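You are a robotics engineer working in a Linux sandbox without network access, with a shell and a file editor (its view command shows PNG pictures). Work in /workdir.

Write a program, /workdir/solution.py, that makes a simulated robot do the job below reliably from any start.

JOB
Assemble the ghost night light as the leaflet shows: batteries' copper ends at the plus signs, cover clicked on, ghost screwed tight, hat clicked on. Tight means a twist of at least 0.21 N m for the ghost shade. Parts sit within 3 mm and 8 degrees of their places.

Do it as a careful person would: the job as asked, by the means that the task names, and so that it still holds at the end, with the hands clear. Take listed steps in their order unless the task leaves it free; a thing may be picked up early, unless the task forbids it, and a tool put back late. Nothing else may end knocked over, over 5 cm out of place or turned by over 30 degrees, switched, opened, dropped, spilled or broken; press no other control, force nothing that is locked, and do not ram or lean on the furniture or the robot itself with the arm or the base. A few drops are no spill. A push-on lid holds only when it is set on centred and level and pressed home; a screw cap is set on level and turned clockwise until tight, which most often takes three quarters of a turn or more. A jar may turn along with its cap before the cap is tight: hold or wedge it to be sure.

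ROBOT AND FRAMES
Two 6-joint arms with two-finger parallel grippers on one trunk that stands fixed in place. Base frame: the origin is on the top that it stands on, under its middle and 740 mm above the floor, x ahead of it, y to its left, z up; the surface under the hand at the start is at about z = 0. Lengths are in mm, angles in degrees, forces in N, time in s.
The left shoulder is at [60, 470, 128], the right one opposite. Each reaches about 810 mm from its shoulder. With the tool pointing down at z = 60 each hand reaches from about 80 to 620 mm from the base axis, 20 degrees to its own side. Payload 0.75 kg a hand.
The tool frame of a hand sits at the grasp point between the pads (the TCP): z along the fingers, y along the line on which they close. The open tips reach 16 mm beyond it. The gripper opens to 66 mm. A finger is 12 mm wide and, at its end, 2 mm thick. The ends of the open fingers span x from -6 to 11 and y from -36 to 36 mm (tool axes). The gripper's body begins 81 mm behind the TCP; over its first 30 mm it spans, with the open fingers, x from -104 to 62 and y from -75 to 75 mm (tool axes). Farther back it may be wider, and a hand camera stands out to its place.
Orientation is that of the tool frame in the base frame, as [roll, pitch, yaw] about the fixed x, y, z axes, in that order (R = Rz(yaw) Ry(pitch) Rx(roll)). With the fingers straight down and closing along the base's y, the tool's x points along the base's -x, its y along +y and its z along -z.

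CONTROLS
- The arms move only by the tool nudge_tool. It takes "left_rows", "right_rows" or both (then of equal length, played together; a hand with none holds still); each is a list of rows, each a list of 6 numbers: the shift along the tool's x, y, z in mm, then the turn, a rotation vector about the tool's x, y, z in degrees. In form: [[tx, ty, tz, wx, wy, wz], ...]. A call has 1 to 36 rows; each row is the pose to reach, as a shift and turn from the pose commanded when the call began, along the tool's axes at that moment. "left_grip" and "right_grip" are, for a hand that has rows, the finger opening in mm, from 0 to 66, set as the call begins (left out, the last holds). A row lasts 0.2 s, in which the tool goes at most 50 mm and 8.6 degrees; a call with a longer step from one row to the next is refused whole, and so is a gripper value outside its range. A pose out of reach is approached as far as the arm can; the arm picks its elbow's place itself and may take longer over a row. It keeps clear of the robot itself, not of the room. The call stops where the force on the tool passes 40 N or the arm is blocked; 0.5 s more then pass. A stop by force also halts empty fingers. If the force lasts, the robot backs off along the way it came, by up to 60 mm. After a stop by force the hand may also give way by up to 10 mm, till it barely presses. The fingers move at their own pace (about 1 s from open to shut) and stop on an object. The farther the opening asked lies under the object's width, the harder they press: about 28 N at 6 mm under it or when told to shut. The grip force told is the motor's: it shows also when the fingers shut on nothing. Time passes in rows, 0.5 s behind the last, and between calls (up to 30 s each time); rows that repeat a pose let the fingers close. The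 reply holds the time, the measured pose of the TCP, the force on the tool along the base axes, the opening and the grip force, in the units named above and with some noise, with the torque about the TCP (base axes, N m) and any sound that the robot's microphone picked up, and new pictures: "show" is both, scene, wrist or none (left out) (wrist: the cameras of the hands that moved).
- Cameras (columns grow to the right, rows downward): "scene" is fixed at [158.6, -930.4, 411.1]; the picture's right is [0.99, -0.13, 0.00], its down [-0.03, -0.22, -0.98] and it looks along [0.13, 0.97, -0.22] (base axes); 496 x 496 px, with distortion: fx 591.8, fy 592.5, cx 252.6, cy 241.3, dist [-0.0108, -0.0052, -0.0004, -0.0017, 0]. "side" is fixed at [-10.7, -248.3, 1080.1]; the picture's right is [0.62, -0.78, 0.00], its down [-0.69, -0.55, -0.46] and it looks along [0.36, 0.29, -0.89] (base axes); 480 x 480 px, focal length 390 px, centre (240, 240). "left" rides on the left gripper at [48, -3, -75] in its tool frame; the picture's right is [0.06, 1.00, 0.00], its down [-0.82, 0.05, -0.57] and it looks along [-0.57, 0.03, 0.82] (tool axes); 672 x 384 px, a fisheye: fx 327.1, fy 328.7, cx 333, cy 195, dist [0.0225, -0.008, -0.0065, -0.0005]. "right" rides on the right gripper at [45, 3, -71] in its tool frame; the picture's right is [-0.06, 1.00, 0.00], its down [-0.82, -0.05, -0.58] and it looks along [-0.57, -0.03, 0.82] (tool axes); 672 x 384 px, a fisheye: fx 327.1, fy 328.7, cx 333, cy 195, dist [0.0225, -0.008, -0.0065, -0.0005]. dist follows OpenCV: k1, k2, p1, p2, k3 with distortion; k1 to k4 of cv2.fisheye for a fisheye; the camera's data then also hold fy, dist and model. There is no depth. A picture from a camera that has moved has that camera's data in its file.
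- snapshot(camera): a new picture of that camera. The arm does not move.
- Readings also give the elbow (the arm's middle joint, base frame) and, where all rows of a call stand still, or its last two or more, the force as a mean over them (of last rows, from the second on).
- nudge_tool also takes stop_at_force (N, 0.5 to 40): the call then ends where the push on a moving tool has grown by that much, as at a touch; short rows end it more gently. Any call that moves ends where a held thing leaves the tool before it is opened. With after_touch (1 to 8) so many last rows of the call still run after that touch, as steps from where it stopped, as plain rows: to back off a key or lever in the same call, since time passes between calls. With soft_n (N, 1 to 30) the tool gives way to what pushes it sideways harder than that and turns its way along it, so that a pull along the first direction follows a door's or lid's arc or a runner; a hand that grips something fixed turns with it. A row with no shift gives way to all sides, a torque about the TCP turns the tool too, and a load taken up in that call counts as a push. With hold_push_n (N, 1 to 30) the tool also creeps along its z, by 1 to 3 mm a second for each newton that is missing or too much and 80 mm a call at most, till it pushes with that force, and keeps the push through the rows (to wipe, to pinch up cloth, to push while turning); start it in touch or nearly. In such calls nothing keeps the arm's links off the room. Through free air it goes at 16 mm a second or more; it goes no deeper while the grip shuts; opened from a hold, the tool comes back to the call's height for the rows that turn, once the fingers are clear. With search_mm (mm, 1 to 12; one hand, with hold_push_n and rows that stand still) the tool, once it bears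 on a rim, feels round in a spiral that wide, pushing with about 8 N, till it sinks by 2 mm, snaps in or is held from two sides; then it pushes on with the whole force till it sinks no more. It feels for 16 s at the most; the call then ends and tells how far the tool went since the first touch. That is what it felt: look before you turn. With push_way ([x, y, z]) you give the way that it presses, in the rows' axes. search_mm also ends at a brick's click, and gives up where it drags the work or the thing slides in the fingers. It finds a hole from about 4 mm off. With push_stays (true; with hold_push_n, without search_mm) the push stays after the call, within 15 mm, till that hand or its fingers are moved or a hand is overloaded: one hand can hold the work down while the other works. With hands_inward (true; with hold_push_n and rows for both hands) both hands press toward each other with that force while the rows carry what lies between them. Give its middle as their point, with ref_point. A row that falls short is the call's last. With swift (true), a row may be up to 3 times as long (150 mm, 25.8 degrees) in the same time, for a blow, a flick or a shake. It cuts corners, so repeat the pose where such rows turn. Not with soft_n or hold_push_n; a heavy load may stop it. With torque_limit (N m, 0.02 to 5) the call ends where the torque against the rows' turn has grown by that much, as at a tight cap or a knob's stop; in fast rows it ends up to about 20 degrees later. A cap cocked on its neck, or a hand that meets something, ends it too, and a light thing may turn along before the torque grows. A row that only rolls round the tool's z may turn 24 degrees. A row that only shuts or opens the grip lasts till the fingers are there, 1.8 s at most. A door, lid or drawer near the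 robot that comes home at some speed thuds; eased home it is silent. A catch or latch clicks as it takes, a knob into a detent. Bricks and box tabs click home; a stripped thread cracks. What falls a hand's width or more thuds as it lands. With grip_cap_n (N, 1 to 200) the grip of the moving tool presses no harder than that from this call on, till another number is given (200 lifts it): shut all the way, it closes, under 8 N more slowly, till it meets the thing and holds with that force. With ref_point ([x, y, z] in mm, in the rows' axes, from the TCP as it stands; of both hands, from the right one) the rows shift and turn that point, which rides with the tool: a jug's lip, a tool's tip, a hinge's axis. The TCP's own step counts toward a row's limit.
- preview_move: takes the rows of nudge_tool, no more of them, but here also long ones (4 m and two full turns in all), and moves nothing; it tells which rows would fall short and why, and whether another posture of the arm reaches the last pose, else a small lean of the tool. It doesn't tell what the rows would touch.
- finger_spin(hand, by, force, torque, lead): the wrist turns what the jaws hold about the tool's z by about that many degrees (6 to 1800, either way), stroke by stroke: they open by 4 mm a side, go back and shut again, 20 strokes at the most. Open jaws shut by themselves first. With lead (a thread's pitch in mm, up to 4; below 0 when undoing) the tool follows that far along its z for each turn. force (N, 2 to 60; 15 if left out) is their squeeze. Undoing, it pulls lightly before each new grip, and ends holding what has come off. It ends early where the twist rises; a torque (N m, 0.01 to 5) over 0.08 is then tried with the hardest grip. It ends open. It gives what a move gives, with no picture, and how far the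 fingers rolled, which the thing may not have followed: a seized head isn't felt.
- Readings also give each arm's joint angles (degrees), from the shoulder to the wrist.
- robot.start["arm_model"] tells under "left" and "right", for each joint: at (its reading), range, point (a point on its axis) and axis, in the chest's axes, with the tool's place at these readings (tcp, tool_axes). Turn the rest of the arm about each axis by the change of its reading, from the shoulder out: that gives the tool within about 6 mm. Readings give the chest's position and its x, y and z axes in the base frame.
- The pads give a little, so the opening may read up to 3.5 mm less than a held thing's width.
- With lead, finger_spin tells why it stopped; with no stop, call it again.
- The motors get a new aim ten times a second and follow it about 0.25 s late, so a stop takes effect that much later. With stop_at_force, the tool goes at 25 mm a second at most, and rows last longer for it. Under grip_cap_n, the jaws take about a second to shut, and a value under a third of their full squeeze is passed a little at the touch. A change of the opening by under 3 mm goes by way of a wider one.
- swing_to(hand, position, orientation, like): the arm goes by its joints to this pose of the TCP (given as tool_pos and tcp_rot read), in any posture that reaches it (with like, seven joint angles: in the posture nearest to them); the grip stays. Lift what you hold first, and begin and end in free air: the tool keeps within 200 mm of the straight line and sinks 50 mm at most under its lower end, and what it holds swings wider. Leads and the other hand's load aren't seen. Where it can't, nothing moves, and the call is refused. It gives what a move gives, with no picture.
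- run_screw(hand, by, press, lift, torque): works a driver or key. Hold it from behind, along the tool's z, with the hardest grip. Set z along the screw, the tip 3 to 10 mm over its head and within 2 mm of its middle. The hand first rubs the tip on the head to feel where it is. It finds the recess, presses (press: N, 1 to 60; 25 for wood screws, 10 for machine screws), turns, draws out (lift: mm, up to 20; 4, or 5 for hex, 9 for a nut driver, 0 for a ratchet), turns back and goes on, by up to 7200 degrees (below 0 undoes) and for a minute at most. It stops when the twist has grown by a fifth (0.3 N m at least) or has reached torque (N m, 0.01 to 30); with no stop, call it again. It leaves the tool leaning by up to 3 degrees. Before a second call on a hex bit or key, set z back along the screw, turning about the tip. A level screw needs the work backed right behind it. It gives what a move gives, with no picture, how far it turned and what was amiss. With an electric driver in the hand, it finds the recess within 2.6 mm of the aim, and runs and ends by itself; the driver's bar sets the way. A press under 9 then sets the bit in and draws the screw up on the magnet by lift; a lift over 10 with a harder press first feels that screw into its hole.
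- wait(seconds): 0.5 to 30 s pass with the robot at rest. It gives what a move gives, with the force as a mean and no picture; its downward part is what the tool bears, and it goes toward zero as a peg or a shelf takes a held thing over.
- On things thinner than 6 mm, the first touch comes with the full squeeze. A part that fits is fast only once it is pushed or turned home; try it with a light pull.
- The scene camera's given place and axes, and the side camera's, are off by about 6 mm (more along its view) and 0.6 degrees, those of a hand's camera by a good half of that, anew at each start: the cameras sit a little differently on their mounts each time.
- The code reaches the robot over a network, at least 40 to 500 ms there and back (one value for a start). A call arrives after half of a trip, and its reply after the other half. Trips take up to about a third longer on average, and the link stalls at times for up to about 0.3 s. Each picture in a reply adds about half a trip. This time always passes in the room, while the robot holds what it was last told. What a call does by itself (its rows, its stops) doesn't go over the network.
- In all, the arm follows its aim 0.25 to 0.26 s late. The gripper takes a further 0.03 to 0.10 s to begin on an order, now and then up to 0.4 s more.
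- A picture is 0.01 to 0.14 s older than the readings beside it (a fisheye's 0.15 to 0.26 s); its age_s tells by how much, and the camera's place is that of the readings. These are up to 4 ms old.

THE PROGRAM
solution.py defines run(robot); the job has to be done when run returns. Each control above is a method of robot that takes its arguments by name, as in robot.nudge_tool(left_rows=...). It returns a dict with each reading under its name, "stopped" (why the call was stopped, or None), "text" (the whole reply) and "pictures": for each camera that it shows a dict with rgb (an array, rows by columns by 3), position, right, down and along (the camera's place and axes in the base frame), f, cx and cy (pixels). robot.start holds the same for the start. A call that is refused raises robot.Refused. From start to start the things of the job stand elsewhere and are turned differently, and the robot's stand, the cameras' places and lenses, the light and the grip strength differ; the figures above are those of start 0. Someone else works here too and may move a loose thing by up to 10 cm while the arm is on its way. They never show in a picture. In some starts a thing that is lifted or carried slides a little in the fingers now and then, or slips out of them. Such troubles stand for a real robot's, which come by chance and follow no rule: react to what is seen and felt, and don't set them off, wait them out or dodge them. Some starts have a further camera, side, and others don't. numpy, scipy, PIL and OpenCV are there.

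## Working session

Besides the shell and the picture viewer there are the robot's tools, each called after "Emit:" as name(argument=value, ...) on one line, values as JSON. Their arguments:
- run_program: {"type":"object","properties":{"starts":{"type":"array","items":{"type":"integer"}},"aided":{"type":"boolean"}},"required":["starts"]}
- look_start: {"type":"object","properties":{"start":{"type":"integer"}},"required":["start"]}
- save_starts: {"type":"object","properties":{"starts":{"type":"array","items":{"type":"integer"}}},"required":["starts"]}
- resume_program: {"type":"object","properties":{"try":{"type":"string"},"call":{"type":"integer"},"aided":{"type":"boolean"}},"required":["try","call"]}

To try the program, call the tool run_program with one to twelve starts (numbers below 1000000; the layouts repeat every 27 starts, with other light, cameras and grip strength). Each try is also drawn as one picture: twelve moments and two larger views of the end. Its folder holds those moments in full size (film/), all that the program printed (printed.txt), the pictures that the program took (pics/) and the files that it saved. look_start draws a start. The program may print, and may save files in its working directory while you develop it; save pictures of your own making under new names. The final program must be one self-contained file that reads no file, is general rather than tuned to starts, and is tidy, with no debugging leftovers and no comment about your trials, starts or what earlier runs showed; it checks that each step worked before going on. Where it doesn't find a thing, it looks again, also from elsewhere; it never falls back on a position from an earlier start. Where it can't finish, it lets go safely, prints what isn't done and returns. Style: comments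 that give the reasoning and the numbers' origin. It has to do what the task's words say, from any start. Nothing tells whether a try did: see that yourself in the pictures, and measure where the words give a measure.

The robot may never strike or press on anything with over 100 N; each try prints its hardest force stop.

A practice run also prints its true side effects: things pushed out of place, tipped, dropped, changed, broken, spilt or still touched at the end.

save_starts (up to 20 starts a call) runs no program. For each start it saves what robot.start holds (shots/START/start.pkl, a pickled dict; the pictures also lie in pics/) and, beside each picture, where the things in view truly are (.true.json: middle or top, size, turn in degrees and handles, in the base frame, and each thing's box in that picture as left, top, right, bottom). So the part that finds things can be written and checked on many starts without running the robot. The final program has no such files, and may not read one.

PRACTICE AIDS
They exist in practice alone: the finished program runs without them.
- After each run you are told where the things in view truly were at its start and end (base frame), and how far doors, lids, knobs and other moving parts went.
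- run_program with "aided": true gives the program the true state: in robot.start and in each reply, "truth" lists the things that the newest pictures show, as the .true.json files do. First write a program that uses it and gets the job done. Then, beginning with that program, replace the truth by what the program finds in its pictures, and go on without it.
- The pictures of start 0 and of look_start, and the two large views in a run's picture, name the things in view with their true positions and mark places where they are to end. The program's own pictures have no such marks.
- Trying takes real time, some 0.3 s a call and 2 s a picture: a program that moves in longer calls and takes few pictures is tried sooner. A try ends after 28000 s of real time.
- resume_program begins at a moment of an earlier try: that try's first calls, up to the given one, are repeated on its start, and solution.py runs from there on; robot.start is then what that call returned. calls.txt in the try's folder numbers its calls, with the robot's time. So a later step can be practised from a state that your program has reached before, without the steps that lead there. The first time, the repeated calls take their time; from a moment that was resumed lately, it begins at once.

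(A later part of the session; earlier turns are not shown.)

```bash
cd /workdir && ls src dev && cat src/10_geometry.py src/20_shapes.py src/25_models.py
```

```text
dev:
build.sh
cal1.pkl
cal2.pkl
cal5.pkl
calib5.py
cam.py
fingerfit.py
jac.py
kin.py
lp.py
mont.py
off.py
runpics.py
shapefit.py
sol.py
state.py
summ.py
t.py
trace.py
views.py
x1.py
x2.py
x3.py
x4.py
x5.py
x6.py
x7.py
x8.py
x9.py
xlib.py

src:
10_geometry.py
20_shapes.py
25_models.py
30_picture.py
40_kin.py
50_hand.py
60_parts.py
import cv2
import numpy as np
from scipy.spatial.transform import Rotation

# ------------------------------------------------------------------ geometry
# Poses are 4 x 4 matrices in mm. A "step" is six numbers: a shift in mm and a
# rotation vector in degrees.

X, Y, Z = np.eye(3)
DEG = np.pi / 180
inv = np.linalg.inv
norm = np.linalg.norm


def first(pair):
    return pair[0]


def shift(*xyz):
    pose = np.eye(4)
    pose[:3, 3] = np.hstack(xyz)
    return pose


def turn(vector):
    pose = np.eye(4)
    pose[:3, :3] = cv2.Rodrigues(np.asarray(vector, float) * DEG)[0]
    return pose


def from_step(step):
    return shift(step[:3]) @ turn(step[3:])


def to_step(pose):
    return np.r_[pose[:3, 3], Rotation.from_matrix(pose[:3, :3]).as_rotvec(degrees=True)]


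def carry(pose, points):
    return np.asarray(points, float) @ pose[:3, :3].T + pose[:3, 3]


def gap(goal, pose):
    """The step, along the outer axes, that takes pose to goal."""
    return np.r_[goal[:3, 3] - pose[:3, 3], to_step(goal @ inv(pose))[3:]]


def moved(pose, step):
    """The pose after such a step; it turns about its own origin."""
    return shift(pose[:3, 3] + step[:3]) @ turn(step[3:]) @ shift(-pose[:3, 3]) @ pose


def raised(pose, height):
    return shift(0, 0, height) @ pose


def tilt_of(pose):
    return np.arccos(np.clip(pose[2, 2], -1, 1)) / DEG


def bearing(vector):
    return np.arctan2(vector[1], vector[0]) / DEG


def unit(vectors):
    return vectors / (norm(vectors, axis=-1, keepdims=True) + 1e-12)


def wrapped(angle, period=360):
    return (angle + period / 2) % period - period / 2


# -------------------------------------------------------------------- shapes
# A thing is a stack of convex layers. Each layer has a colour, and each colour
# a mix of log R, G, B that is higher inside the layer than round it. Differences
# of logarithms don't depend on the lamp's strength or the camera's colour cast.

CONTRASTS = {
    "dark": (-0.33, -0.33, -0.33),
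    "hollow": (-0.33, -0.33, -0.33),
    "purple": (0.35, -0.8, 0.45),
    "wood": (0.7, 0.0, -0.7),
    "orange": (0.7, 0.0, -0.7),
    "green": (-0.55, 0.8, -0.35),
    "mark": (0.0, 1.0, -0.3),
    "white": (0.6, 0.25, 0.15),
}
COLOURS = list(CONTRASTS)
# Shaded white is darker than the table and lit white is brighter: either sign counts.
EITHER_WAY = COLOURS.index("white")


def ring(radius, z, count=48):
    angle = np.arange(count) * 2 * np.pi / count
    return np.c_[radius * np.cos(angle), radius * np.sin(angle), np.full(count, z)]


def lathe(*profile):
    return np.vstack([ring(radius, z) for radius, z in profile])


def slab(half_x, half_y, *heights, chamfer=0.0, at=(0, 0)):
    corners = {(half_x - chamfer, half_y), (half_x, half_y - chamfer)}
    return np.array([(at[0] + sx * x, at[1] + sy * y, z) for x, y in sorted(corners)
                     for sx in (-1, 1) for sy in (-1, 1) for z in heights], float)


class Layer:
    """A convex piece. Its outline is sampled `count` times, or at its own points if
    count is None; `keep` picks the samples that really show as edges."""

    def __init__(self, points, colour, count, keep=None):
        self.points, self.colour, self.count, self.keep = points, colour, count, keep


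class Shape:
    """Layers in the order in which they hide one another, the top one last."""

    def __init__(self, *layers, side_by_side=False):
        self.layers, self.side_by_side = layers, side_by_side
        self.points = np.vstack([layer.points for layer in layers])
        self.middle = (self.points.min(0) + self.points.max(0)) / 2

    def rims(self, eye):
        """Each layer with its silhouette's corners, anticlockwise as seen from eye,
        and the projection that was used for them."""
        along = unit(self.middle - eye)
        right = unit(np.cross(along, X if abs(along[0]) < 0.8 else Y))
        axes = np.c_[right, np.cross(right, along), along]

        def flat(points):
            seen = (points - eye) @ axes
            return (seen[:, :2] / seen[:, 2:] * 300).astype(np.float32)

        layers = self.layers
        if self.side_by_side:
            joint = layers[0].points[:, 0].max()
            layers = layers if eye[0] > joint else layers[::-1]
        return [(layer, layer.points[cv2.convexHull(flat(layer.points), returnPoints=False)[:, 0]])
                for layer in layers], flat

    def outline(self, eye):
        """Edge points in sight from eye, their directions and their colours' numbers."""
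        rims, flat = self.rims(eye)
        polygons = [flat(rim) for _, rim in rims]
        found = []
        for i, (layer, rim) in enumerate(rims):
            if layer.count is None:
                points = layer.points
                ways = np.roll(points, -1, 0) - np.roll(points, 1, 0)
            else:
                points, ways = along_polygon(rim, polygons[i], layer.count)
            keep = layer.keep(points, eye) if layer.keep else np.ones(len(points), bool)
            spots = flat(points)
            for j, (other, _) in enumerate(rims):
                if j > i or (j < i and other.colour == layer.colour and not layer.keep):
                    keep &= depth_inside(polygons[j], spots) < -0.7
            found.append((points[keep], unit(ways[keep]), np.full(keep.sum(), COLOURS.index(layer.colour))))
        return [np.concatenate(column) for column in zip(*found)]


def along_polygon(corners, seen, count):
    """Points on a closed polygon, evenly spread over its length as seen."""
    sides = np.roll(corners, -1, 0) - corners
    lengths = norm(np.roll(seen, -1, 0) - seen, axis=1) + 1e-9
    ends = np.cumsum(lengths)
    at = (np.arange(count) + 0.5) / max(count, 1) * ends[-1]
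    side = np.searchsorted(ends, at)
    return corners[side] + sides[side] * (1 - (ends[side] - at) / lengths[side])[:, None], sides[side]


def depth_inside(polygon, spots):
    """How far spots lie inside an anticlockwise convex polygon (below 0: outside)."""
    sides = unit(np.roll(polygon, -1, 0) - polygon)
    away = spots[:, None] - polygon
    return (sides[:, 0] * away[..., 1] - sides[:, 1] * away[..., 0]).min(1, initial=np.inf)


# The kit's sizes, in mm, measured in the hand camera's pictures.
BASE_TOP = 30.0
BED_X, SIGN_Y = 15.0, 37.6
BATTERY_RADIUS = 7.2

FRAME = Layer(slab(57, 57, 0, 12.3), "wood", 72)


def base_shape(plus_ends=None):
    """The open base in its wooden frame. The beds run along y; plus_ends gives, for the
    bed at -x and the one at +x, the sign of y at the plus sign."""
    layers = [FRAME,
              Layer(slab(44, 44, 12, BASE_TOP, chamfer=6.1), "purple", 80, lambda p, eye: p[:, 2] > 14),
              Layer(slab(37.9, 31, BASE_TOP), "hollow", 56, far_wall_shows)]
    for x, end in zip((-BED_X, BED_X), plus_ends or ()):
        layers += [Layer(slab(1.4, 4.2, 30.6, at=(x, -end * SIGN_Y)), "mark", 10),
                   Layer(slab(1.4, 4.2, 30.6, at=(x, end * SIGN_Y)), "orange", 10),
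                   Layer(slab(4.2, 1.4, 30.6, at=(x, end * SIGN_Y)), "orange", 10)]
    return Shape(*layers)


def far_wall_shows(points, eye):
    """The hollow is surely darker than the rim only where its wall faces the camera."""
    outward = np.trunc(points[:, :2] / (37.8, 30.9))
    return ((points[:, :2] - eye[:2]) * outward).sum(1) > 0.08 * eye[2]


class FingerEdges:
    """The straight edges of the fingers' silhouettes, in the tool's axes; y counts
    outward from a pad. Triangulated from pictures at several openings."""

    LINES = [((-25.8, 6.77, -50.6), (-1.4, -0.1, 15.2), 24), ((-1.4, -0.1, 15.2), (7.7, -0.2, 14.9), 5),
             ((7.56, 1.61, 17.4), (18.32, 24.14, -35.6), 20)]
    middle = np.zeros(3)

    def __init__(self, opening):
        self.opening = opening

    def outline(self, eye):
        points, ways = [], []
        for side in (-1, 1):
            for start, end, count in self.LINES:
                start, end = (np.add(point, Y * self.opening / 2) * (1, side, 1) for point in (start, end))
                points.append(np.linspace(start, end, count + 4)[2:-2])
                ways.append(np.tile(unit(start - end) * side, (count, 1)))
        points = np.vstack(points)
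        return points, np.vstack(ways), np.full(len(points), COLOURS.index("dark"))


BLADE = np.array([(-1.4, 0, 15.2), (7.7, 0, 15.2), (7.7, 2, 16), (18.3, 24, -35.6), (19.5, 5, -38.5),
                  (-25.8, 6.8, -50.6), (-30, 8, -63), (22, 8, -65), (20, 30, -61)])
KNUCKLE = np.array([(x, y, z) for x, z in ((18.5, -35.5), (23.5, -41.5), (27, -47.5), (26, -54), (20, -70), (0, -68))
                    for y in (7, 27.5)])


def finger_shapes(opening):
    return [Shape(Layer((part + Y * opening / 2) * (1, side, 1), "dark", 0))
            for part in (BLADE, KNUCKLE) for side in (-1, 1)]


def battery_piece(start, end):
    # The colour fades into the gloss a little short of the true rim.
    return carry(turn(Y * 90), lathe((BATTERY_RADIUS - 0.35, start), (BATTERY_RADIUS - 0.35, end)))


def near_side(points, eye):
    return unit(points[:, :2]) @ unit(eye[:2]) > 0.45


# A battery lies along its x, the copper end toward +x. The other parts stand on their origin.
BATTERY_SHAPE = Shape(
    Layer(battery_piece(-25, 7.9), "green", 56), Layer(battery_piece(7.9, 23.5), "orange", 32),
    side_by_side=True)
COVER_SHAPE = Shape(
    Layer(slab(44, 44, 4, 8, chamfer=6.1), "dark", 90),
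    Layer(lathe((20, 8), (20, 22)), "dark", 0),
    Layer(ring(9.6, 22.4), "green", 30))
HAT_SHAPE = Shape(
    Layer(lathe((25.9, 0), (25.9, 2.6)), "dark", 60),
    Layer(lathe((14.7, 2.6), (14.7, 9)), "orange", 30, near_side),
    Layer(lathe((13.2, 9), (0.6, 46.3)), "dark", 40))
# The ghost's hem has nine flutes.
HEM = ring(30.9, 0, 72) * (1 + 0.05 * np.cos(np.arange(72) * np.pi / 4))[:, None]
GHOST_SHAPE = Shape(
    Layer(HEM, "white", None, near_side),
    Layer(lathe((27.6, 30), (26.8, 50), (25, 66), (23.7, 73.9), (22, 77.6), (19.9, 81), (17.2, 84.1),
                (14.2, 86.8), (7.5, 90.5)), "white", 80, lambda p, eye: p[:, 2] > 31),
    Layer(lathe((5, 89.7), (5, 95), (4, 96.5)), "white", 16, lambda p, eye: p[:, 2] > 0))
```

```bash
cd /workdir && cat src/30_picture.py src/40_kin.py
```

```text
# ------------------------------------------------------------------ pictures

class Fit:
    """A shape's pose in the camera's axes. `weight` is the inverse covariance of a step
    in the shape's own axes, `match` the share of its outline in sight that lies on an
    edge, `seen` the share in sight."""

    def __init__(self, pose, weight, match, seen):
        self.pose, self.weight, self.match, self.seen = pose, weight, match, seen


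class Picture:
    """One picture of a hand's fisheye camera."""

    def __init__(self, data):
        self.focal = np.array([data["f"], data.get("fy", data["f"])])
        self.centre = np.array([data["cx"], data["cy"]]) + 0.4
        self.bend = np.asarray(data["dist"], float)
        self.rgb = cv2.GaussianBlur(np.asarray(data["rgb"], np.float32), (0, 0), 0.6)
        # The added grey keeps the grain in deep shade from passing for edges.
        self.log = np.log(self.rgb + 20)
        self.height, self.width = self.log.shape[:2]
        rows, columns = np.indices((self.height, self.width))
        # The lens leaves the corners black from about 1.1 focal lengths out.
        self.hidden = np.hypot(columns - self.centre[0], rows - self.centre[1]) > 1.08 * self.focal[0]
        self.pose = None
        self._slopes, self._masks = {}, {}

    def _stretch(self, angle):
        return np.polyval(np.r_[self.bend[::-1], 1], angle ** 2)

    def pixels(self, points):
        off_axis = np.hypot(points[..., 0], points[..., 1]) + 1e-9
        angle = np.minimum(np.arctan2(off_axis, points[..., 2]), 1.45)
        return points[..., :2] * (angle * self._stretch(angle) / off_axis)[..., None] * self.focal + self.centre

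    def rays(self, pixels):
        flat = (np.asarray(pixels, float) - self.centre) / self.focal
        angle = radius = norm(flat, axis=-1, keepdims=True) + 1e-12
        for _ in range(5):
            angle = radius / self._stretch(angle)
        return np.concatenate([flat * np.sin(angle) / radius, np.cos(angle)], -1)

    def ground(self, pixels, height):
        """Where the rays of these pixels meet the level at that height."""
        rays = self.rays(pixels) @ self.pose[:3, :3].T
        return self.pose[:3, 3] + rays * (height - self.pose[2, 3]) / np.minimum(rays[..., 2:], -1e-3)

    def pixels_of(self, places):
        return self.pixels(carry(inv(self.pose), places))

    def value_at(self, image, pixels):
        column, row = np.moveaxis(np.rint(pixels).astype(int), -1, 0)
        return image[row.clip(0, self.height - 1), column.clip(0, self.width - 1)]

    def in_sight(self, pixels):
        inside = ((pixels > 2) & (pixels < (self.width - 3, self.height - 3))).all(-1)
        return inside & ~self.value_at(self.hidden, pixels)

    def paint(self, shape, pose):
        """For each pixel the number of the shape's colour there, else -1."""
        canvas = np.full((self.height, self.width), -1, np.int16)
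        for layer, rim in shape.rims(inv(pose)[:3, 3])[0]:
            # Straight sides are curved in a fisheye, so they are drawn in pieces.
            pieces = np.linspace(rim, np.roll(rim, -1, 0), 8, endpoint=False, axis=1).reshape(-1, 3)
            cv2.fillPoly(canvas, [np.rint(self.pixels(carry(pose, pieces))).astype(np.int32)],
                         COLOURS.index(layer.colour))
        return canvas

    def hide(self, shape, pose, margin=4):
        covered = (self.paint(shape, pose) >= 0).astype(np.uint8)
        self.hidden = self.hidden | (cv2.dilate(covered, np.ones((2 * margin + 1,) * 2, np.uint8)) > 0)

    def mask(self, colour):
        """Pixels that may be of that colour. The bounds lie between the parts' hues and
        those of the blue mat, the wood and the grey table, with room for a colour cast."""
        if not self._masks:
            red, green, blue = np.moveaxis(cv2.GaussianBlur(self.rgb, (0, 0), 0.7) + 4, -1, 0)
            light = np.percentile(green[~self.hidden], 75)
            self._masks = {
                "green": (green > 1.3 * red) & (green > 1.15 * blue),
                "orange": (red > 1.45 * green) & (green > 1.1 * blue),
                "wood": (red > 1.12 * green) & (red > 1.55 * blue),
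                "purple": (blue > 1.25 * green) & (red > 1.05 * green),
                "dark": (green < 0.55 * light) & (red < 1.6 * green) & (green < 1.3 * red) & (blue < 1.4 * green),
                "white": (green > 0.22 * light) & (red > 0.93 * green) & (red < 1.25 * green)
                & (blue > 0.8 * green) & (blue < 1.15 * green),
            }
        return self._masks.get(colour)

    def blobs(self, colour, least=6):
        """Middles and areas, in pixels, of the patches of a colour."""
        _, _, stats, middles = cv2.connectedComponentsWithStats((self.mask(colour) & ~self.hidden).astype(np.uint8))
        return [(middle, area) for middle, area in zip(middles[1:], stats[1:, cv2.CC_STAT_AREA]) if area >= least]

    def colour_match(self, shape, pose):
        """The least share, over the shape's colours, of pixels that have the colour they should."""
        canvas = self.paint(shape, pose)
        shares = []
        for colour in {layer.colour for layer in shape.layers}:
            area = cv2.erode((canvas == COLOURS.index(colour)).astype(np.uint8), np.ones((3, 3), np.uint8)) > 0
            area &= ~self.hidden
            if area.sum() >= 8 and self.mask(colour) is not None:
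                shares.append(self.mask(colour)[area].mean())
        return min(shares, default=0.0)

    def _trace(self, shape, pose):
        points, ways, colours = shape.outline(inv(pose)[:3, 3])
        pixels = self.pixels(carry(pose, points))
        along = unit(self.pixels(carry(pose, points + 0.1 * ways)) - pixels)
        return points, pixels, np.c_[along[:, 1], -along[:, 0]], colours

    def _slope(self, colour):
        if colour not in self._slopes:
            mix = cv2.GaussianBlur(self.log @ np.float32(CONTRASTS[COLOURS[colour]]), (0, 0), 1.2)
            # Taking off a wider blur leaves sharp edges and drops soft shadows.
            mix -= 0.8 * cv2.GaussianBlur(mix, (0, 0), 5)
            slope = (cv2.Sobel(mix, -1, 1, 0) + 1j * cv2.Sobel(mix, -1, 0, 1)) / 8
            slope[self.hidden] = slope[[0, -1]] = slope[:, [0, -1]] = 0
            self._slopes[colour] = slope
        return self._slopes[colour]

    def slide(self, shape, pose, reach):
        """Slide the outline over the picture by up to `reach` pixels. Gives the best
        score (0 to 1) and the pose that goes with it."""
        _, pixels, inward, colours = self._trace(shape, pose)
        span = np.arange(-(reach // 2), reach // 2 + 1) * 2
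        offsets = np.stack(np.meshgrid(span, span), -1).reshape(-1, 2)
        score = np.zeros(len(offsets))
        for colour in set(colours):
            mine = colours == colour
            slope = self.value_at(self._slope(colour), pixels[mine, None] + offsets)
            slope = slope * (inward[mine] @ (1, -1j)).astype(np.complex64)[:, None]
            across, full = (abs(slope.real), 0.012) if colour == EITHER_WAY else (slope.real, 0.035)
            score += np.clip((across - 1.5 * abs(slope.imag)) / full, 0, 1).sum(0)
        # Of equal scores, the nearest wins.
        best = np.argmax(score * (1 - 0.001 * norm(offsets, axis=1)))
        middle = carry(pose, shape.middle)
        ray = self.rays(self.pixels(middle) + offsets[best])
        return score[best] / max(len(pixels), 1), shift(ray * norm(middle) - middle) @ pose

    def _edges(self, pixels, inward, colours, reach):
        """For each outline point, how far inward its edge lies and whether there is one."""
        steps = np.arange(-reach - 1.5, reach + 1.6, 0.5)
        profile = 0
        for aside in (-1.3, 0, 1.3):
            at = pixels[:, None] + steps[:, None] * inward[:, None] + aside * (inward[:, ::-1] * (-1, 1))[:, None]
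            profile += cv2.remap(self.log, at.astype(np.float32), None, cv2.INTER_CUBIC,
                                 borderMode=cv2.BORDER_REPLICATE) / 3
        rise, steps = profile[:, 4:] - profile[:, :-4], steps[2:-2]
        strength = np.einsum("nsc,nc->ns", rise, np.array(list(CONTRASTS.values()))[colours])
        either = colours == EITHER_WAY
        strength[either] = norm(rise[either], axis=2)
        before, here, after = strength[:, :-2], strength[:, 1:-1], strength[:, 2:]
        peaks = np.where((here >= before) & (here > after) & (here > 0.05), here, 0)
        best = np.arange(len(pixels)), np.argmax(peaks * np.exp(-(steps[1:-1] / reach) ** 2), 1)
        between = (before - after)[best] / (2 * (before - 2 * here + after)[best] - 1e-9)
        return steps[1:-1][best[1]] + 0.5 * between.clip(-1, 1), peaks[best] > 0

    def fit(self, shape, expected, spread, start=None, reaches=(6, 4, 3, 2, 2)):
        """Pull the shape's outline onto the picture's edges. The pose is known beforehand
        as `expected`, to within the step `spread` along the shape's own axes."""
        pose = expected if start is None else start
        prior = np.diag(1 / np.square(np.asarray(spread, float)))
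        for reach in reaches:
            points, pixels, inward, colours = self._trace(shape, pose)
            visible = self.in_sight(pixels)
            if visible.sum() < 8:
                return Fit(pose, np.zeros((6, 6)), 0.0, 0.0)
            distance, found = self._edges(pixels, inward, colours, reach)
            edges = pixels + distance[:, None] * inward
            points, inward, edges = (column[found & visible] for column in (points, inward, edges))
            for _ in range(4):
                pixels = self.pixels(carry(pose, points))
                miss = ((edges - pixels) * inward).sum(1)
                by_shift = np.stack([((self.pixels(carry(pose, points + 0.01 * axis)) - pixels) * inward).sum(1)
                                     for axis in (X, Y, Z)], 1) / 0.01
                rates = np.c_[by_shift, np.cross(points, by_shift) * DEG]
                # Cauchy weights; an edge counts as good to 0.7 px, as neighbours err alike.
                trust = 2 / (1 + (miss / (reach / 4)) ** 2)
                weight = rates.T @ (rates * trust[:, None])
                pull = rates.T @ (trust * miss) - prior @ to_step(inv(expected) @ pose)
                pose = pose @ from_step(np.linalg.solve(weight + prior, pull))
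        return Fit(pose, weight, (abs(miss) < 1.2).sum() / visible.sum(), visible.mean())


# ---------------------------------------------------------------- kinematics
# The links' lengths and the shoulder joint's zero are those of robot.start["arm_model"].

UPPER_ARM, FOREARM, HAND, SHOULDER_ZERO = 306.0, 300.0, 200.0, 11.23
SHOULDER = np.array([60.0, 470.0, 128.0])
JOINT_LOW = np.array([-175, -104, 2, -175, -105, -175])
JOINT_HIGH = np.array([175, 70, 178, 175, 126, 175])


def tool_pose(place, heading, lean=0.0):
    """Fingers down at a place, the camera looking toward `heading`; a lean above 0
    points the fingers that way too."""
    return shift(place) @ turn(Z * heading) @ turn(Y * (180 - lean))


def joints_for(pose):
    """The left arm's six angles for a pose of its tool, or None out of reach."""
    wrist = carry(pose, -HAND * Z) - SHOULDER
    reach = norm(wrist)
    if not 100 < reach < UPPER_ARM + FOREARM:
        return None
    upper = np.arccos(wrist[2] / reach) - np.arccos((UPPER_ARM**2 + reach**2 - FOREARM**2) / (2 * UPPER_ARM * reach))
    elbow = np.arccos((reach**2 - UPPER_ARM**2 - FOREARM**2) / (2 * UPPER_ARM * FOREARM))
    rest = inv(turn(Z * bearing(wrist)) @ turn(Y * (upper + elbow) / DEG)) @ pose
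    return np.array([-bearing(wrist), upper / DEG - SHOULDER_ZERO, elbow / DEG + SHOULDER_ZERO,
                     -bearing(rest[:, 2]), tilt_of(rest), -bearing(rest[2, :2] * (-1, 1))])


def reachable(pose):
    """Within the joints' ranges, and clear of the stretched elbow and the straight
    wrist, where the arm steers badly."""
    joints = joints_for(pose)
    return (joints is not None and (joints > JOINT_LOW + 7).all() and (joints < JOINT_HIGH - 7).all()
            and joints[2] > 34 and joints[4] > 15 and abs(joints[3]) < 80)


class Calibration:
    """Where the tool truly is for a reading. Each link of the chain may be a little off
    (joint zeros, the foot's place and tilt, lengths); every sight of the night light's
    base, which stays where it is, tells more about by how much."""

    # Index of the step's entry (0-2 shifts, 3-5 turns), nominal value, joint, its sign, spread.
    CHAIN = [(0, SHOULDER[0], 0, 0, 3.0), (1, SHOULDER[1], 0, 0, 3.0), (2, SHOULDER[2], 0, 0, 3.0),
             (3, 0, 0, 0, 0.4), (4, 0, 0, 0, 0.4), (5, 0, 0, -1, 0.7),
             (4, SHOULDER_ZERO, 1, 1, 0.6), (2, UPPER_ARM, 0, 0, 1.5),
             (4, -SHOULDER_ZERO, 2, 1, 0.6), (2, FOREARM, 0, 0, 1.5),
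             (5, 0, 3, -1, 2.5), (4, 0, 4, 1, 2.5), (5, 0, 5, -1, 2.5), (2, HAND, 0, 0, 1.0),
             (0, 0, 0, 0, 0.6), (1, 0, 0, 0, 0.6), (3, 0, 0, 0, 0.2), (4, 0, 0, 0, 0.2)]
    SPREAD = np.array([link[4] for link in CHAIN] + [50, 50, 20])
    # What such a chain leaves unexplained, in mm and degrees.
    LEFT_OVER = np.diag(np.square([0.5, 0.5, 0.5, 0.15, 0.15, 0.15]))

    def __init__(self):
        self.errors = np.zeros(len(self.SPREAD))
        self.sights = []
        self.first_base = None

    @property
    def base(self):
        x, y, yaw = self.errors[-3:]
        return self.first_base @ shift(x, y, 0) @ turn(Z * yaw)

    def _frames(self, joints):
        frames = [np.eye(4)]
        for (entry, value, joint, sign, _), error in zip(self.CHAIN, self.errors):
            frames.append(frames[-1] @ from_step(np.eye(6)[entry] * (value + sign * joints[joint] + error)))
        return frames[1:]

    def true(self, reading):
        joints = joints_for(reading)
        return reading if joints is None else self._frames(joints)[-1]

    def reading(self, true):
        guess = true
        for _ in range(3):
            guess = guess @ inv(self.true(guess)) @ true
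        return guess

    def learn(self, reading, base_in_tool, weight):
        joints = joints_for(reading)
        if joints is None:
            return
        if self.first_base is None:
            self.first_base = level(self.true(reading) @ base_in_tool, 0)
        self.sights.append((joints, base_in_tool, inv(inv(weight + 1e-6 * np.eye(6)) + self.LEFT_OVER)))
        for _ in range(3 if len(self.sights) < 8 else 1):
            normal = np.diag(self.SPREAD ** -2.0)
            pull = -normal @ self.errors
            to_base = inv(self.base)
            for joints, seen, weight in self.sights:
                frames = to_base @ np.array(self._frames(joints))
                miss = to_step(frames[-1] @ seen)
                rates = np.zeros((6, len(self.errors)))
                for i, (frame, (entry, *_)) in enumerate(zip(frames, self.CHAIN)):
                    axis = frame[:3, entry % 3]
                    rates[:, i] = np.r_[axis, 0, 0, 0] if entry < 3 else np.r_[np.cross(frame[:3, 3], axis) * DEG, axis]
                rates[(0, 1, 5), (-3, -2, -1)] = -1
                # Once there are enough sights, one that disagrees with the rest counts less.
                if len(self.sights) > 4:
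                    weight = weight / np.sqrt(1 + miss @ weight @ miss / 20)
                normal += rates.T @ weight @ rates
                pull -= rates.T @ weight @ miss
            self.errors += np.linalg.solve(normal, pull)


def level(pose, height):
    """The upright pose at that height with the same place and yaw."""
    return shift(pose[:2, 3], height) @ turn(Z * bearing(pose[:, 0]))
```

```bash
cd /workdir && cat src/50_hand.py src/60_parts.py; cat dev/build.sh dev/trace.py
```

```text
# ------------------------------------------------------------------ the hand

TIP = 16.0
PAD_X = 2.0
WIDE_OPEN = 66.0


def read_pose(reply, side):
    pose = shift(reply[side + "_tool_pos"])
    pose[:3, :3] = Rotation.from_euler("xyz", reply[side + "_tcp_rot"], degrees=True).as_matrix()
    return pose


def camera_pose(data):
    pose = shift(data["position"])
    pose[:3, :3] = Rotation.from_matrix(np.c_[data["right"], data["down"], data["along"]]).as_matrix()
    return pose


def between(start, end, pace, roll=None):
    """Poses from start to end, `pace` mm and 7.5 degrees apart at most (a row may turn 8.6).
    `roll` is roughly how far the tool turns about its z, which may be the long way round."""
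    relative = inv(start) @ end
    spin = np.arctan2(relative[1, 0] - relative[0, 1], relative[0, 0] + relative[1, 1]) / DEG
    if roll is not None:
        spin = roll + wrapped(spin - roll)
    swing = to_step(relative @ turn(Z * -spin))
    count = int(max(norm(swing[:3]) / pace, np.hypot(norm(swing[3:]), spin) / 7.5)) + 1
    return [start @ from_step(swing * part) @ turn(Z * spin * part) for part in np.arange(1, count + 1) / count]


class Hand:
    """The left hand with its camera. Its methods take true poses. Rows count from the
    pose last commanded, which no reply tells, so it is kept here as `aim`."""

    def __init__(self, robot):
        self.robot = robot
        self.calibration = Calibration()
        self.take(robot.start)
        self.aim = self.reading
        self.given_mount = inv(self.reading) @ camera_pose(robot.start["pictures"]["left"])
        self.mount = self.given_mount

    def take(self, reply):
        self.reply = reply
        self.reading = read_pose(reply, "left")
        self.opening = reply["left_grip_width"]
        return reply

    @property
    def pose(self):
        return self.calibration.true(self.reading)

    def look(self, fingers_hidden=True):
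        data = self.robot.snapshot(camera="left")["pictures"]["left"]
        self.reading = camera_pose(data) @ inv(self.given_mount)
        picture = Picture(data)
        picture.reading, picture.pose = self.reading, self.pose @ self.mount
        for shape in finger_shapes(self.opening) if fingers_hidden else ():
            picture.hide(shape, inv(self.mount))
        return picture

    def send(self, aims, grip=None, **options):
        """Command these poses, a row each. False if the robot stopped on the way."""
        if grip is not None:
            options["left_grip"] = float(np.clip(grip, 0, WIDE_OPEN))
        for first in range(0, len(aims), 36):
            part = aims[first:first + 36]
            rows = [to_step(inv(self.aim) @ aim).tolist() for aim in part]
            if self.take(self.robot.nudge_tool(left_rows=rows, **options))["stopped"]:
                self.aim = self.reading
                return False
            self.aim = part[-1]
            options.pop("left_grip", None)
        return True

    def travel(self, *poses, pace=35.0, **options):
        """Pass through poses. Two rows at rest at the end let the arm catch up."""
        aims = [self.aim]
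        for pose in poses:
            goal = self.calibration.reading(pose)
            ends = joints_for(aims[-1]), joints_for(goal)
            roll = None if any(end is None for end in ends) else (ends[1] - ends[0]) @ (1, 0, 0, -0.5, 0, -1)
            aims += between(aims[-1], goal, pace, roll)
        return self.send(aims[1:] + aims[-1:] * 2, **options)

    def nudge(self, step, pace=8.0, **options):
        """Move the aim by a step along the base's axes, so that the joints' lag carries over."""
        aims = between(self.aim, moved(self.aim, np.asarray(step, float)), pace)
        return self.send(aims + aims[-1:], **options)

    def settle(self, goal, point=np.zeros(3), within=0.5, height_within=1.5, tries=7):
        """Work off the lag of the soft joints till a point of the tool is where goal has it."""
        for _ in range(tries):
            miss = gap(goal @ shift(point), self.pose @ shift(point))
            if norm(miss[:2]) < within and abs(miss[2]) < height_within and norm(miss[3:]) < 1.5 * within:
                return True
            if not self.nudge(gap(goal, self.pose)):
                break
        return False

    def grip(self, opening, **options):
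        """Set the fingers. The aim goes to where the hand is, else the joints would creep on."""
        self.send([self.reading] * 5, grip=opening, **options)
        return self.opening


# ----------------------------------------------------------------- the parts

class Kind:
    """A kind of thing. `seed` is the colour by which it is first spotted, with that patch's
    area in mm2; `yaws` are the turns to try, within the shape's symmetry; `rest` is the height of
    its origin on the table; `spread` how far a true pose may be from a good guess."""

    def __init__(self, name, shape, seed, yaws, rest, spread, grip_height=0.0, width=0.0, openings=()):
        self.name, self.shape, self.seed, self.rest, self.spread = name, shape, seed, rest, spread
        self.lies = [raised(turn(Z * yaw), rest) for yaw in yaws]
        self.grip_height, self.width, self.openings = grip_height, width, openings
        self.top = shape.points[:, 2].max()


# The grip heights put the fingertips 5 mm under a battery's axis, 2 mm over the cover's plate
# and the hat's brim, and on the ghost's straight wall. Widths are as the gripper reads them.
BASE = Kind("base", base_shape(), ("purple", 7000), range(0, 180, 10), 0, (15, 15, 15, 4, 4, 8))
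BATTERY = Kind("battery", BATTERY_SHAPE, ("green", 450), range(0, 360, 15), BATTERY_RADIUS, (8, 8, 1.5, 0.01, 3, 10),
               11, 13.2, (32, 23))
COVER = Kind("cover", COVER_SHAPE, ("green", 260), range(0, 90, 9), 0, (8, 8, 3, 2, 2, 10), 26, 39.6, (58,))
GHOST = Kind("ghost", GHOST_SHAPE, None, (0, 13, 27), 0, (8, 8, 1.5, 0.4, 0.4, 10), 64, 51.7, (66,))
HAT = Kind("hat", HAT_SHAPE, None, (0,), 0, (8, 8, 2, 1, 1, 0.01), 20.5, 26.6, (46,))


def on_bench(place):
    """In front of the robot and within the left arm's stretch."""
    return place[0] > 20 and 120 < norm(place[:2] - SHOULDER[:2]) < 760


def spot(picture, kind, guess, reach, shape=None, spread=None):
    """The thing's true pose if it shows within `reach` pixels of a guess, else None."""
    shape = shape or kind.shape
    expected = inv(picture.pose) @ guess
    start = picture.slide(shape, expected, reach)[1]
    fit = picture.fit(shape, expected, spread or kind.spread, start, (8, 6, 4, 3, 2, 2))
    return picture.pose @ fit.pose if fit.match > 0.58 and fit.seen > 0.4 else None


def search(picture, kind, lies=None):
    """Every such thing in the picture, as (score, pose), the surest first."""
    shape, to_camera, eye = kind.shape, inv(picture.pose), picture.pose[:3, 3]

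    def laid(lie, point, pixel):
        point = carry(lie, point)
        return shift(picture.ground(pixel, point[2]) - point) @ lie

    def slid(pose, reach):
        score, found = picture.slide(shape, to_camera @ pose, reach)
        return score, laid(pose, shape.middle, picture.pixels(carry(found, shape.middle)))

    if kind.seed:
        colour, area = kind.seed
        point = next(layer.points.mean(0) for layer in shape.layers if layer.colour == colour)
        pixels = [pixel for pixel, size in picture.blobs(colour)
                  if 0.1 < size * (norm(picture.ground(pixel, point[2]) - eye) / picture.focal[0]) ** 2 / area < 3]
    else:
        point = shape.middle
        pixels = np.mgrid[16:picture.width:40, 12:picture.height:40].reshape(2, -1).T
        pixels = pixels[picture.in_sight(pixels)]
    rough = []
    for pixel in pixels:
        guesses = [laid(lie, point, pixel) for lie in lies or kind.lies]
        if on_bench(guesses[0][:3, 3]) and norm(guesses[0][:3, 3] - eye) < 620:
            rough.append(max((slid(guess, 22) for guess in guesses), key=first))
    found = []
    for score, pose in sorted(rough, key=first, reverse=True)[:6]:
        if score > 0.15:
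            fit = picture.fit(shape, to_camera @ slid(pose, 6)[1], kind.spread, reaches=(5, 4, 3, 2, 2))
            score = picture.slide(shape, fit.pose, 0)[0]
            found.append((score, picture.pose @ fit.pose, fit.match, fit.seen, picture.colour_match(shape, fit.pose)))
    return sorted(found, key=first, reverse=True)


#!/bin/sh
cd /workdir; cat src/[0-8]*.py > dev/sol.py; cat dev/sol.py "$@" > solution.py

# ---- dev tracing
import pickle as _pk
np.set_printoptions(precision=1,suppress=True,linewidth=200)
_LOG=open('log.txt','w');_PICS=[]
def log(*a): print(*a,file=_LOG,flush=True)
class Spy:
    def __init__(s,robot): s.r=robot;s.start=robot.start;s.Refused=robot.Refused;s.n=0
    def __getattr__(s,name):
        def f(**k):
            r=getattr(s.r,name)(**k);s.n+=1
            if name=='snapshot': return r
            o={a:b for a,b in k.items() if not a.endswith('rows')}
            extra={a:b for a,b in r.items() if a not in s.start and a not in('left_mean force','right_mean force') and 'joints allow' not in a}
            if 'left_tool_pos' in r:
                log('  #%d t%.0f'%(s.n,r['time']),name[:5],np.array(k['left_rows'][-1]) if 'left_rows' in k else '',o or '','@',r['left_tool_pos'],'F',np.round(r['left_ft_force']).astype(int),'Mz',r['left_moment'][2],'g',r['left_grip_width'],r['left_gripper_force'],r['stopped'] or '',extra or '')
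            return r
        return f
_look=Hand.look
def _l(s,*a,**k):
    p=_look(s,*a,**k);p.index=len(_PICS);_PICS.append(dict(call=s.robot.n,reading=p.reading,pose=p.pose,mount=s.mount,opening=s.opening,fits=[]));return p
Hand.look=_l
_fit=Picture.fit
def _f(s,shape,expected,spread,*a,**k):
    F=_fit(s,shape,expected,spread,*a,**k)
    name=next((n for n,v in globals().items() if v is shape),'FINGERS' if isinstance(shape,FingerEdges) else 'base')
    if hasattr(s,'index'):_PICS[s.index]['fits'].append((name,expected,F.pose,F.match,F.seen))
    return F
Picture.fit=_f
def dump(): _pk.dump(_PICS,open('pics.pkl','wb'))
_MOV=[];_send=Hand.send
def _s(s,aims,*a,**k):
    r0,a0,t0=s.reading,s.aim,s.reply['time'];ok=_send(s,aims,*a,**k);_MOV.append((r0,a0,t0,aims,s.reading,s.reply['time'],ok,s.reply['left_ft_force'],s.reply['left_moment']));return ok
Hand.send=_s
def dump(): _pk.dump(_PICS,open('pics.pkl','wb'));_pk.dump(_MOV,open('mov.pkl','wb'))
```

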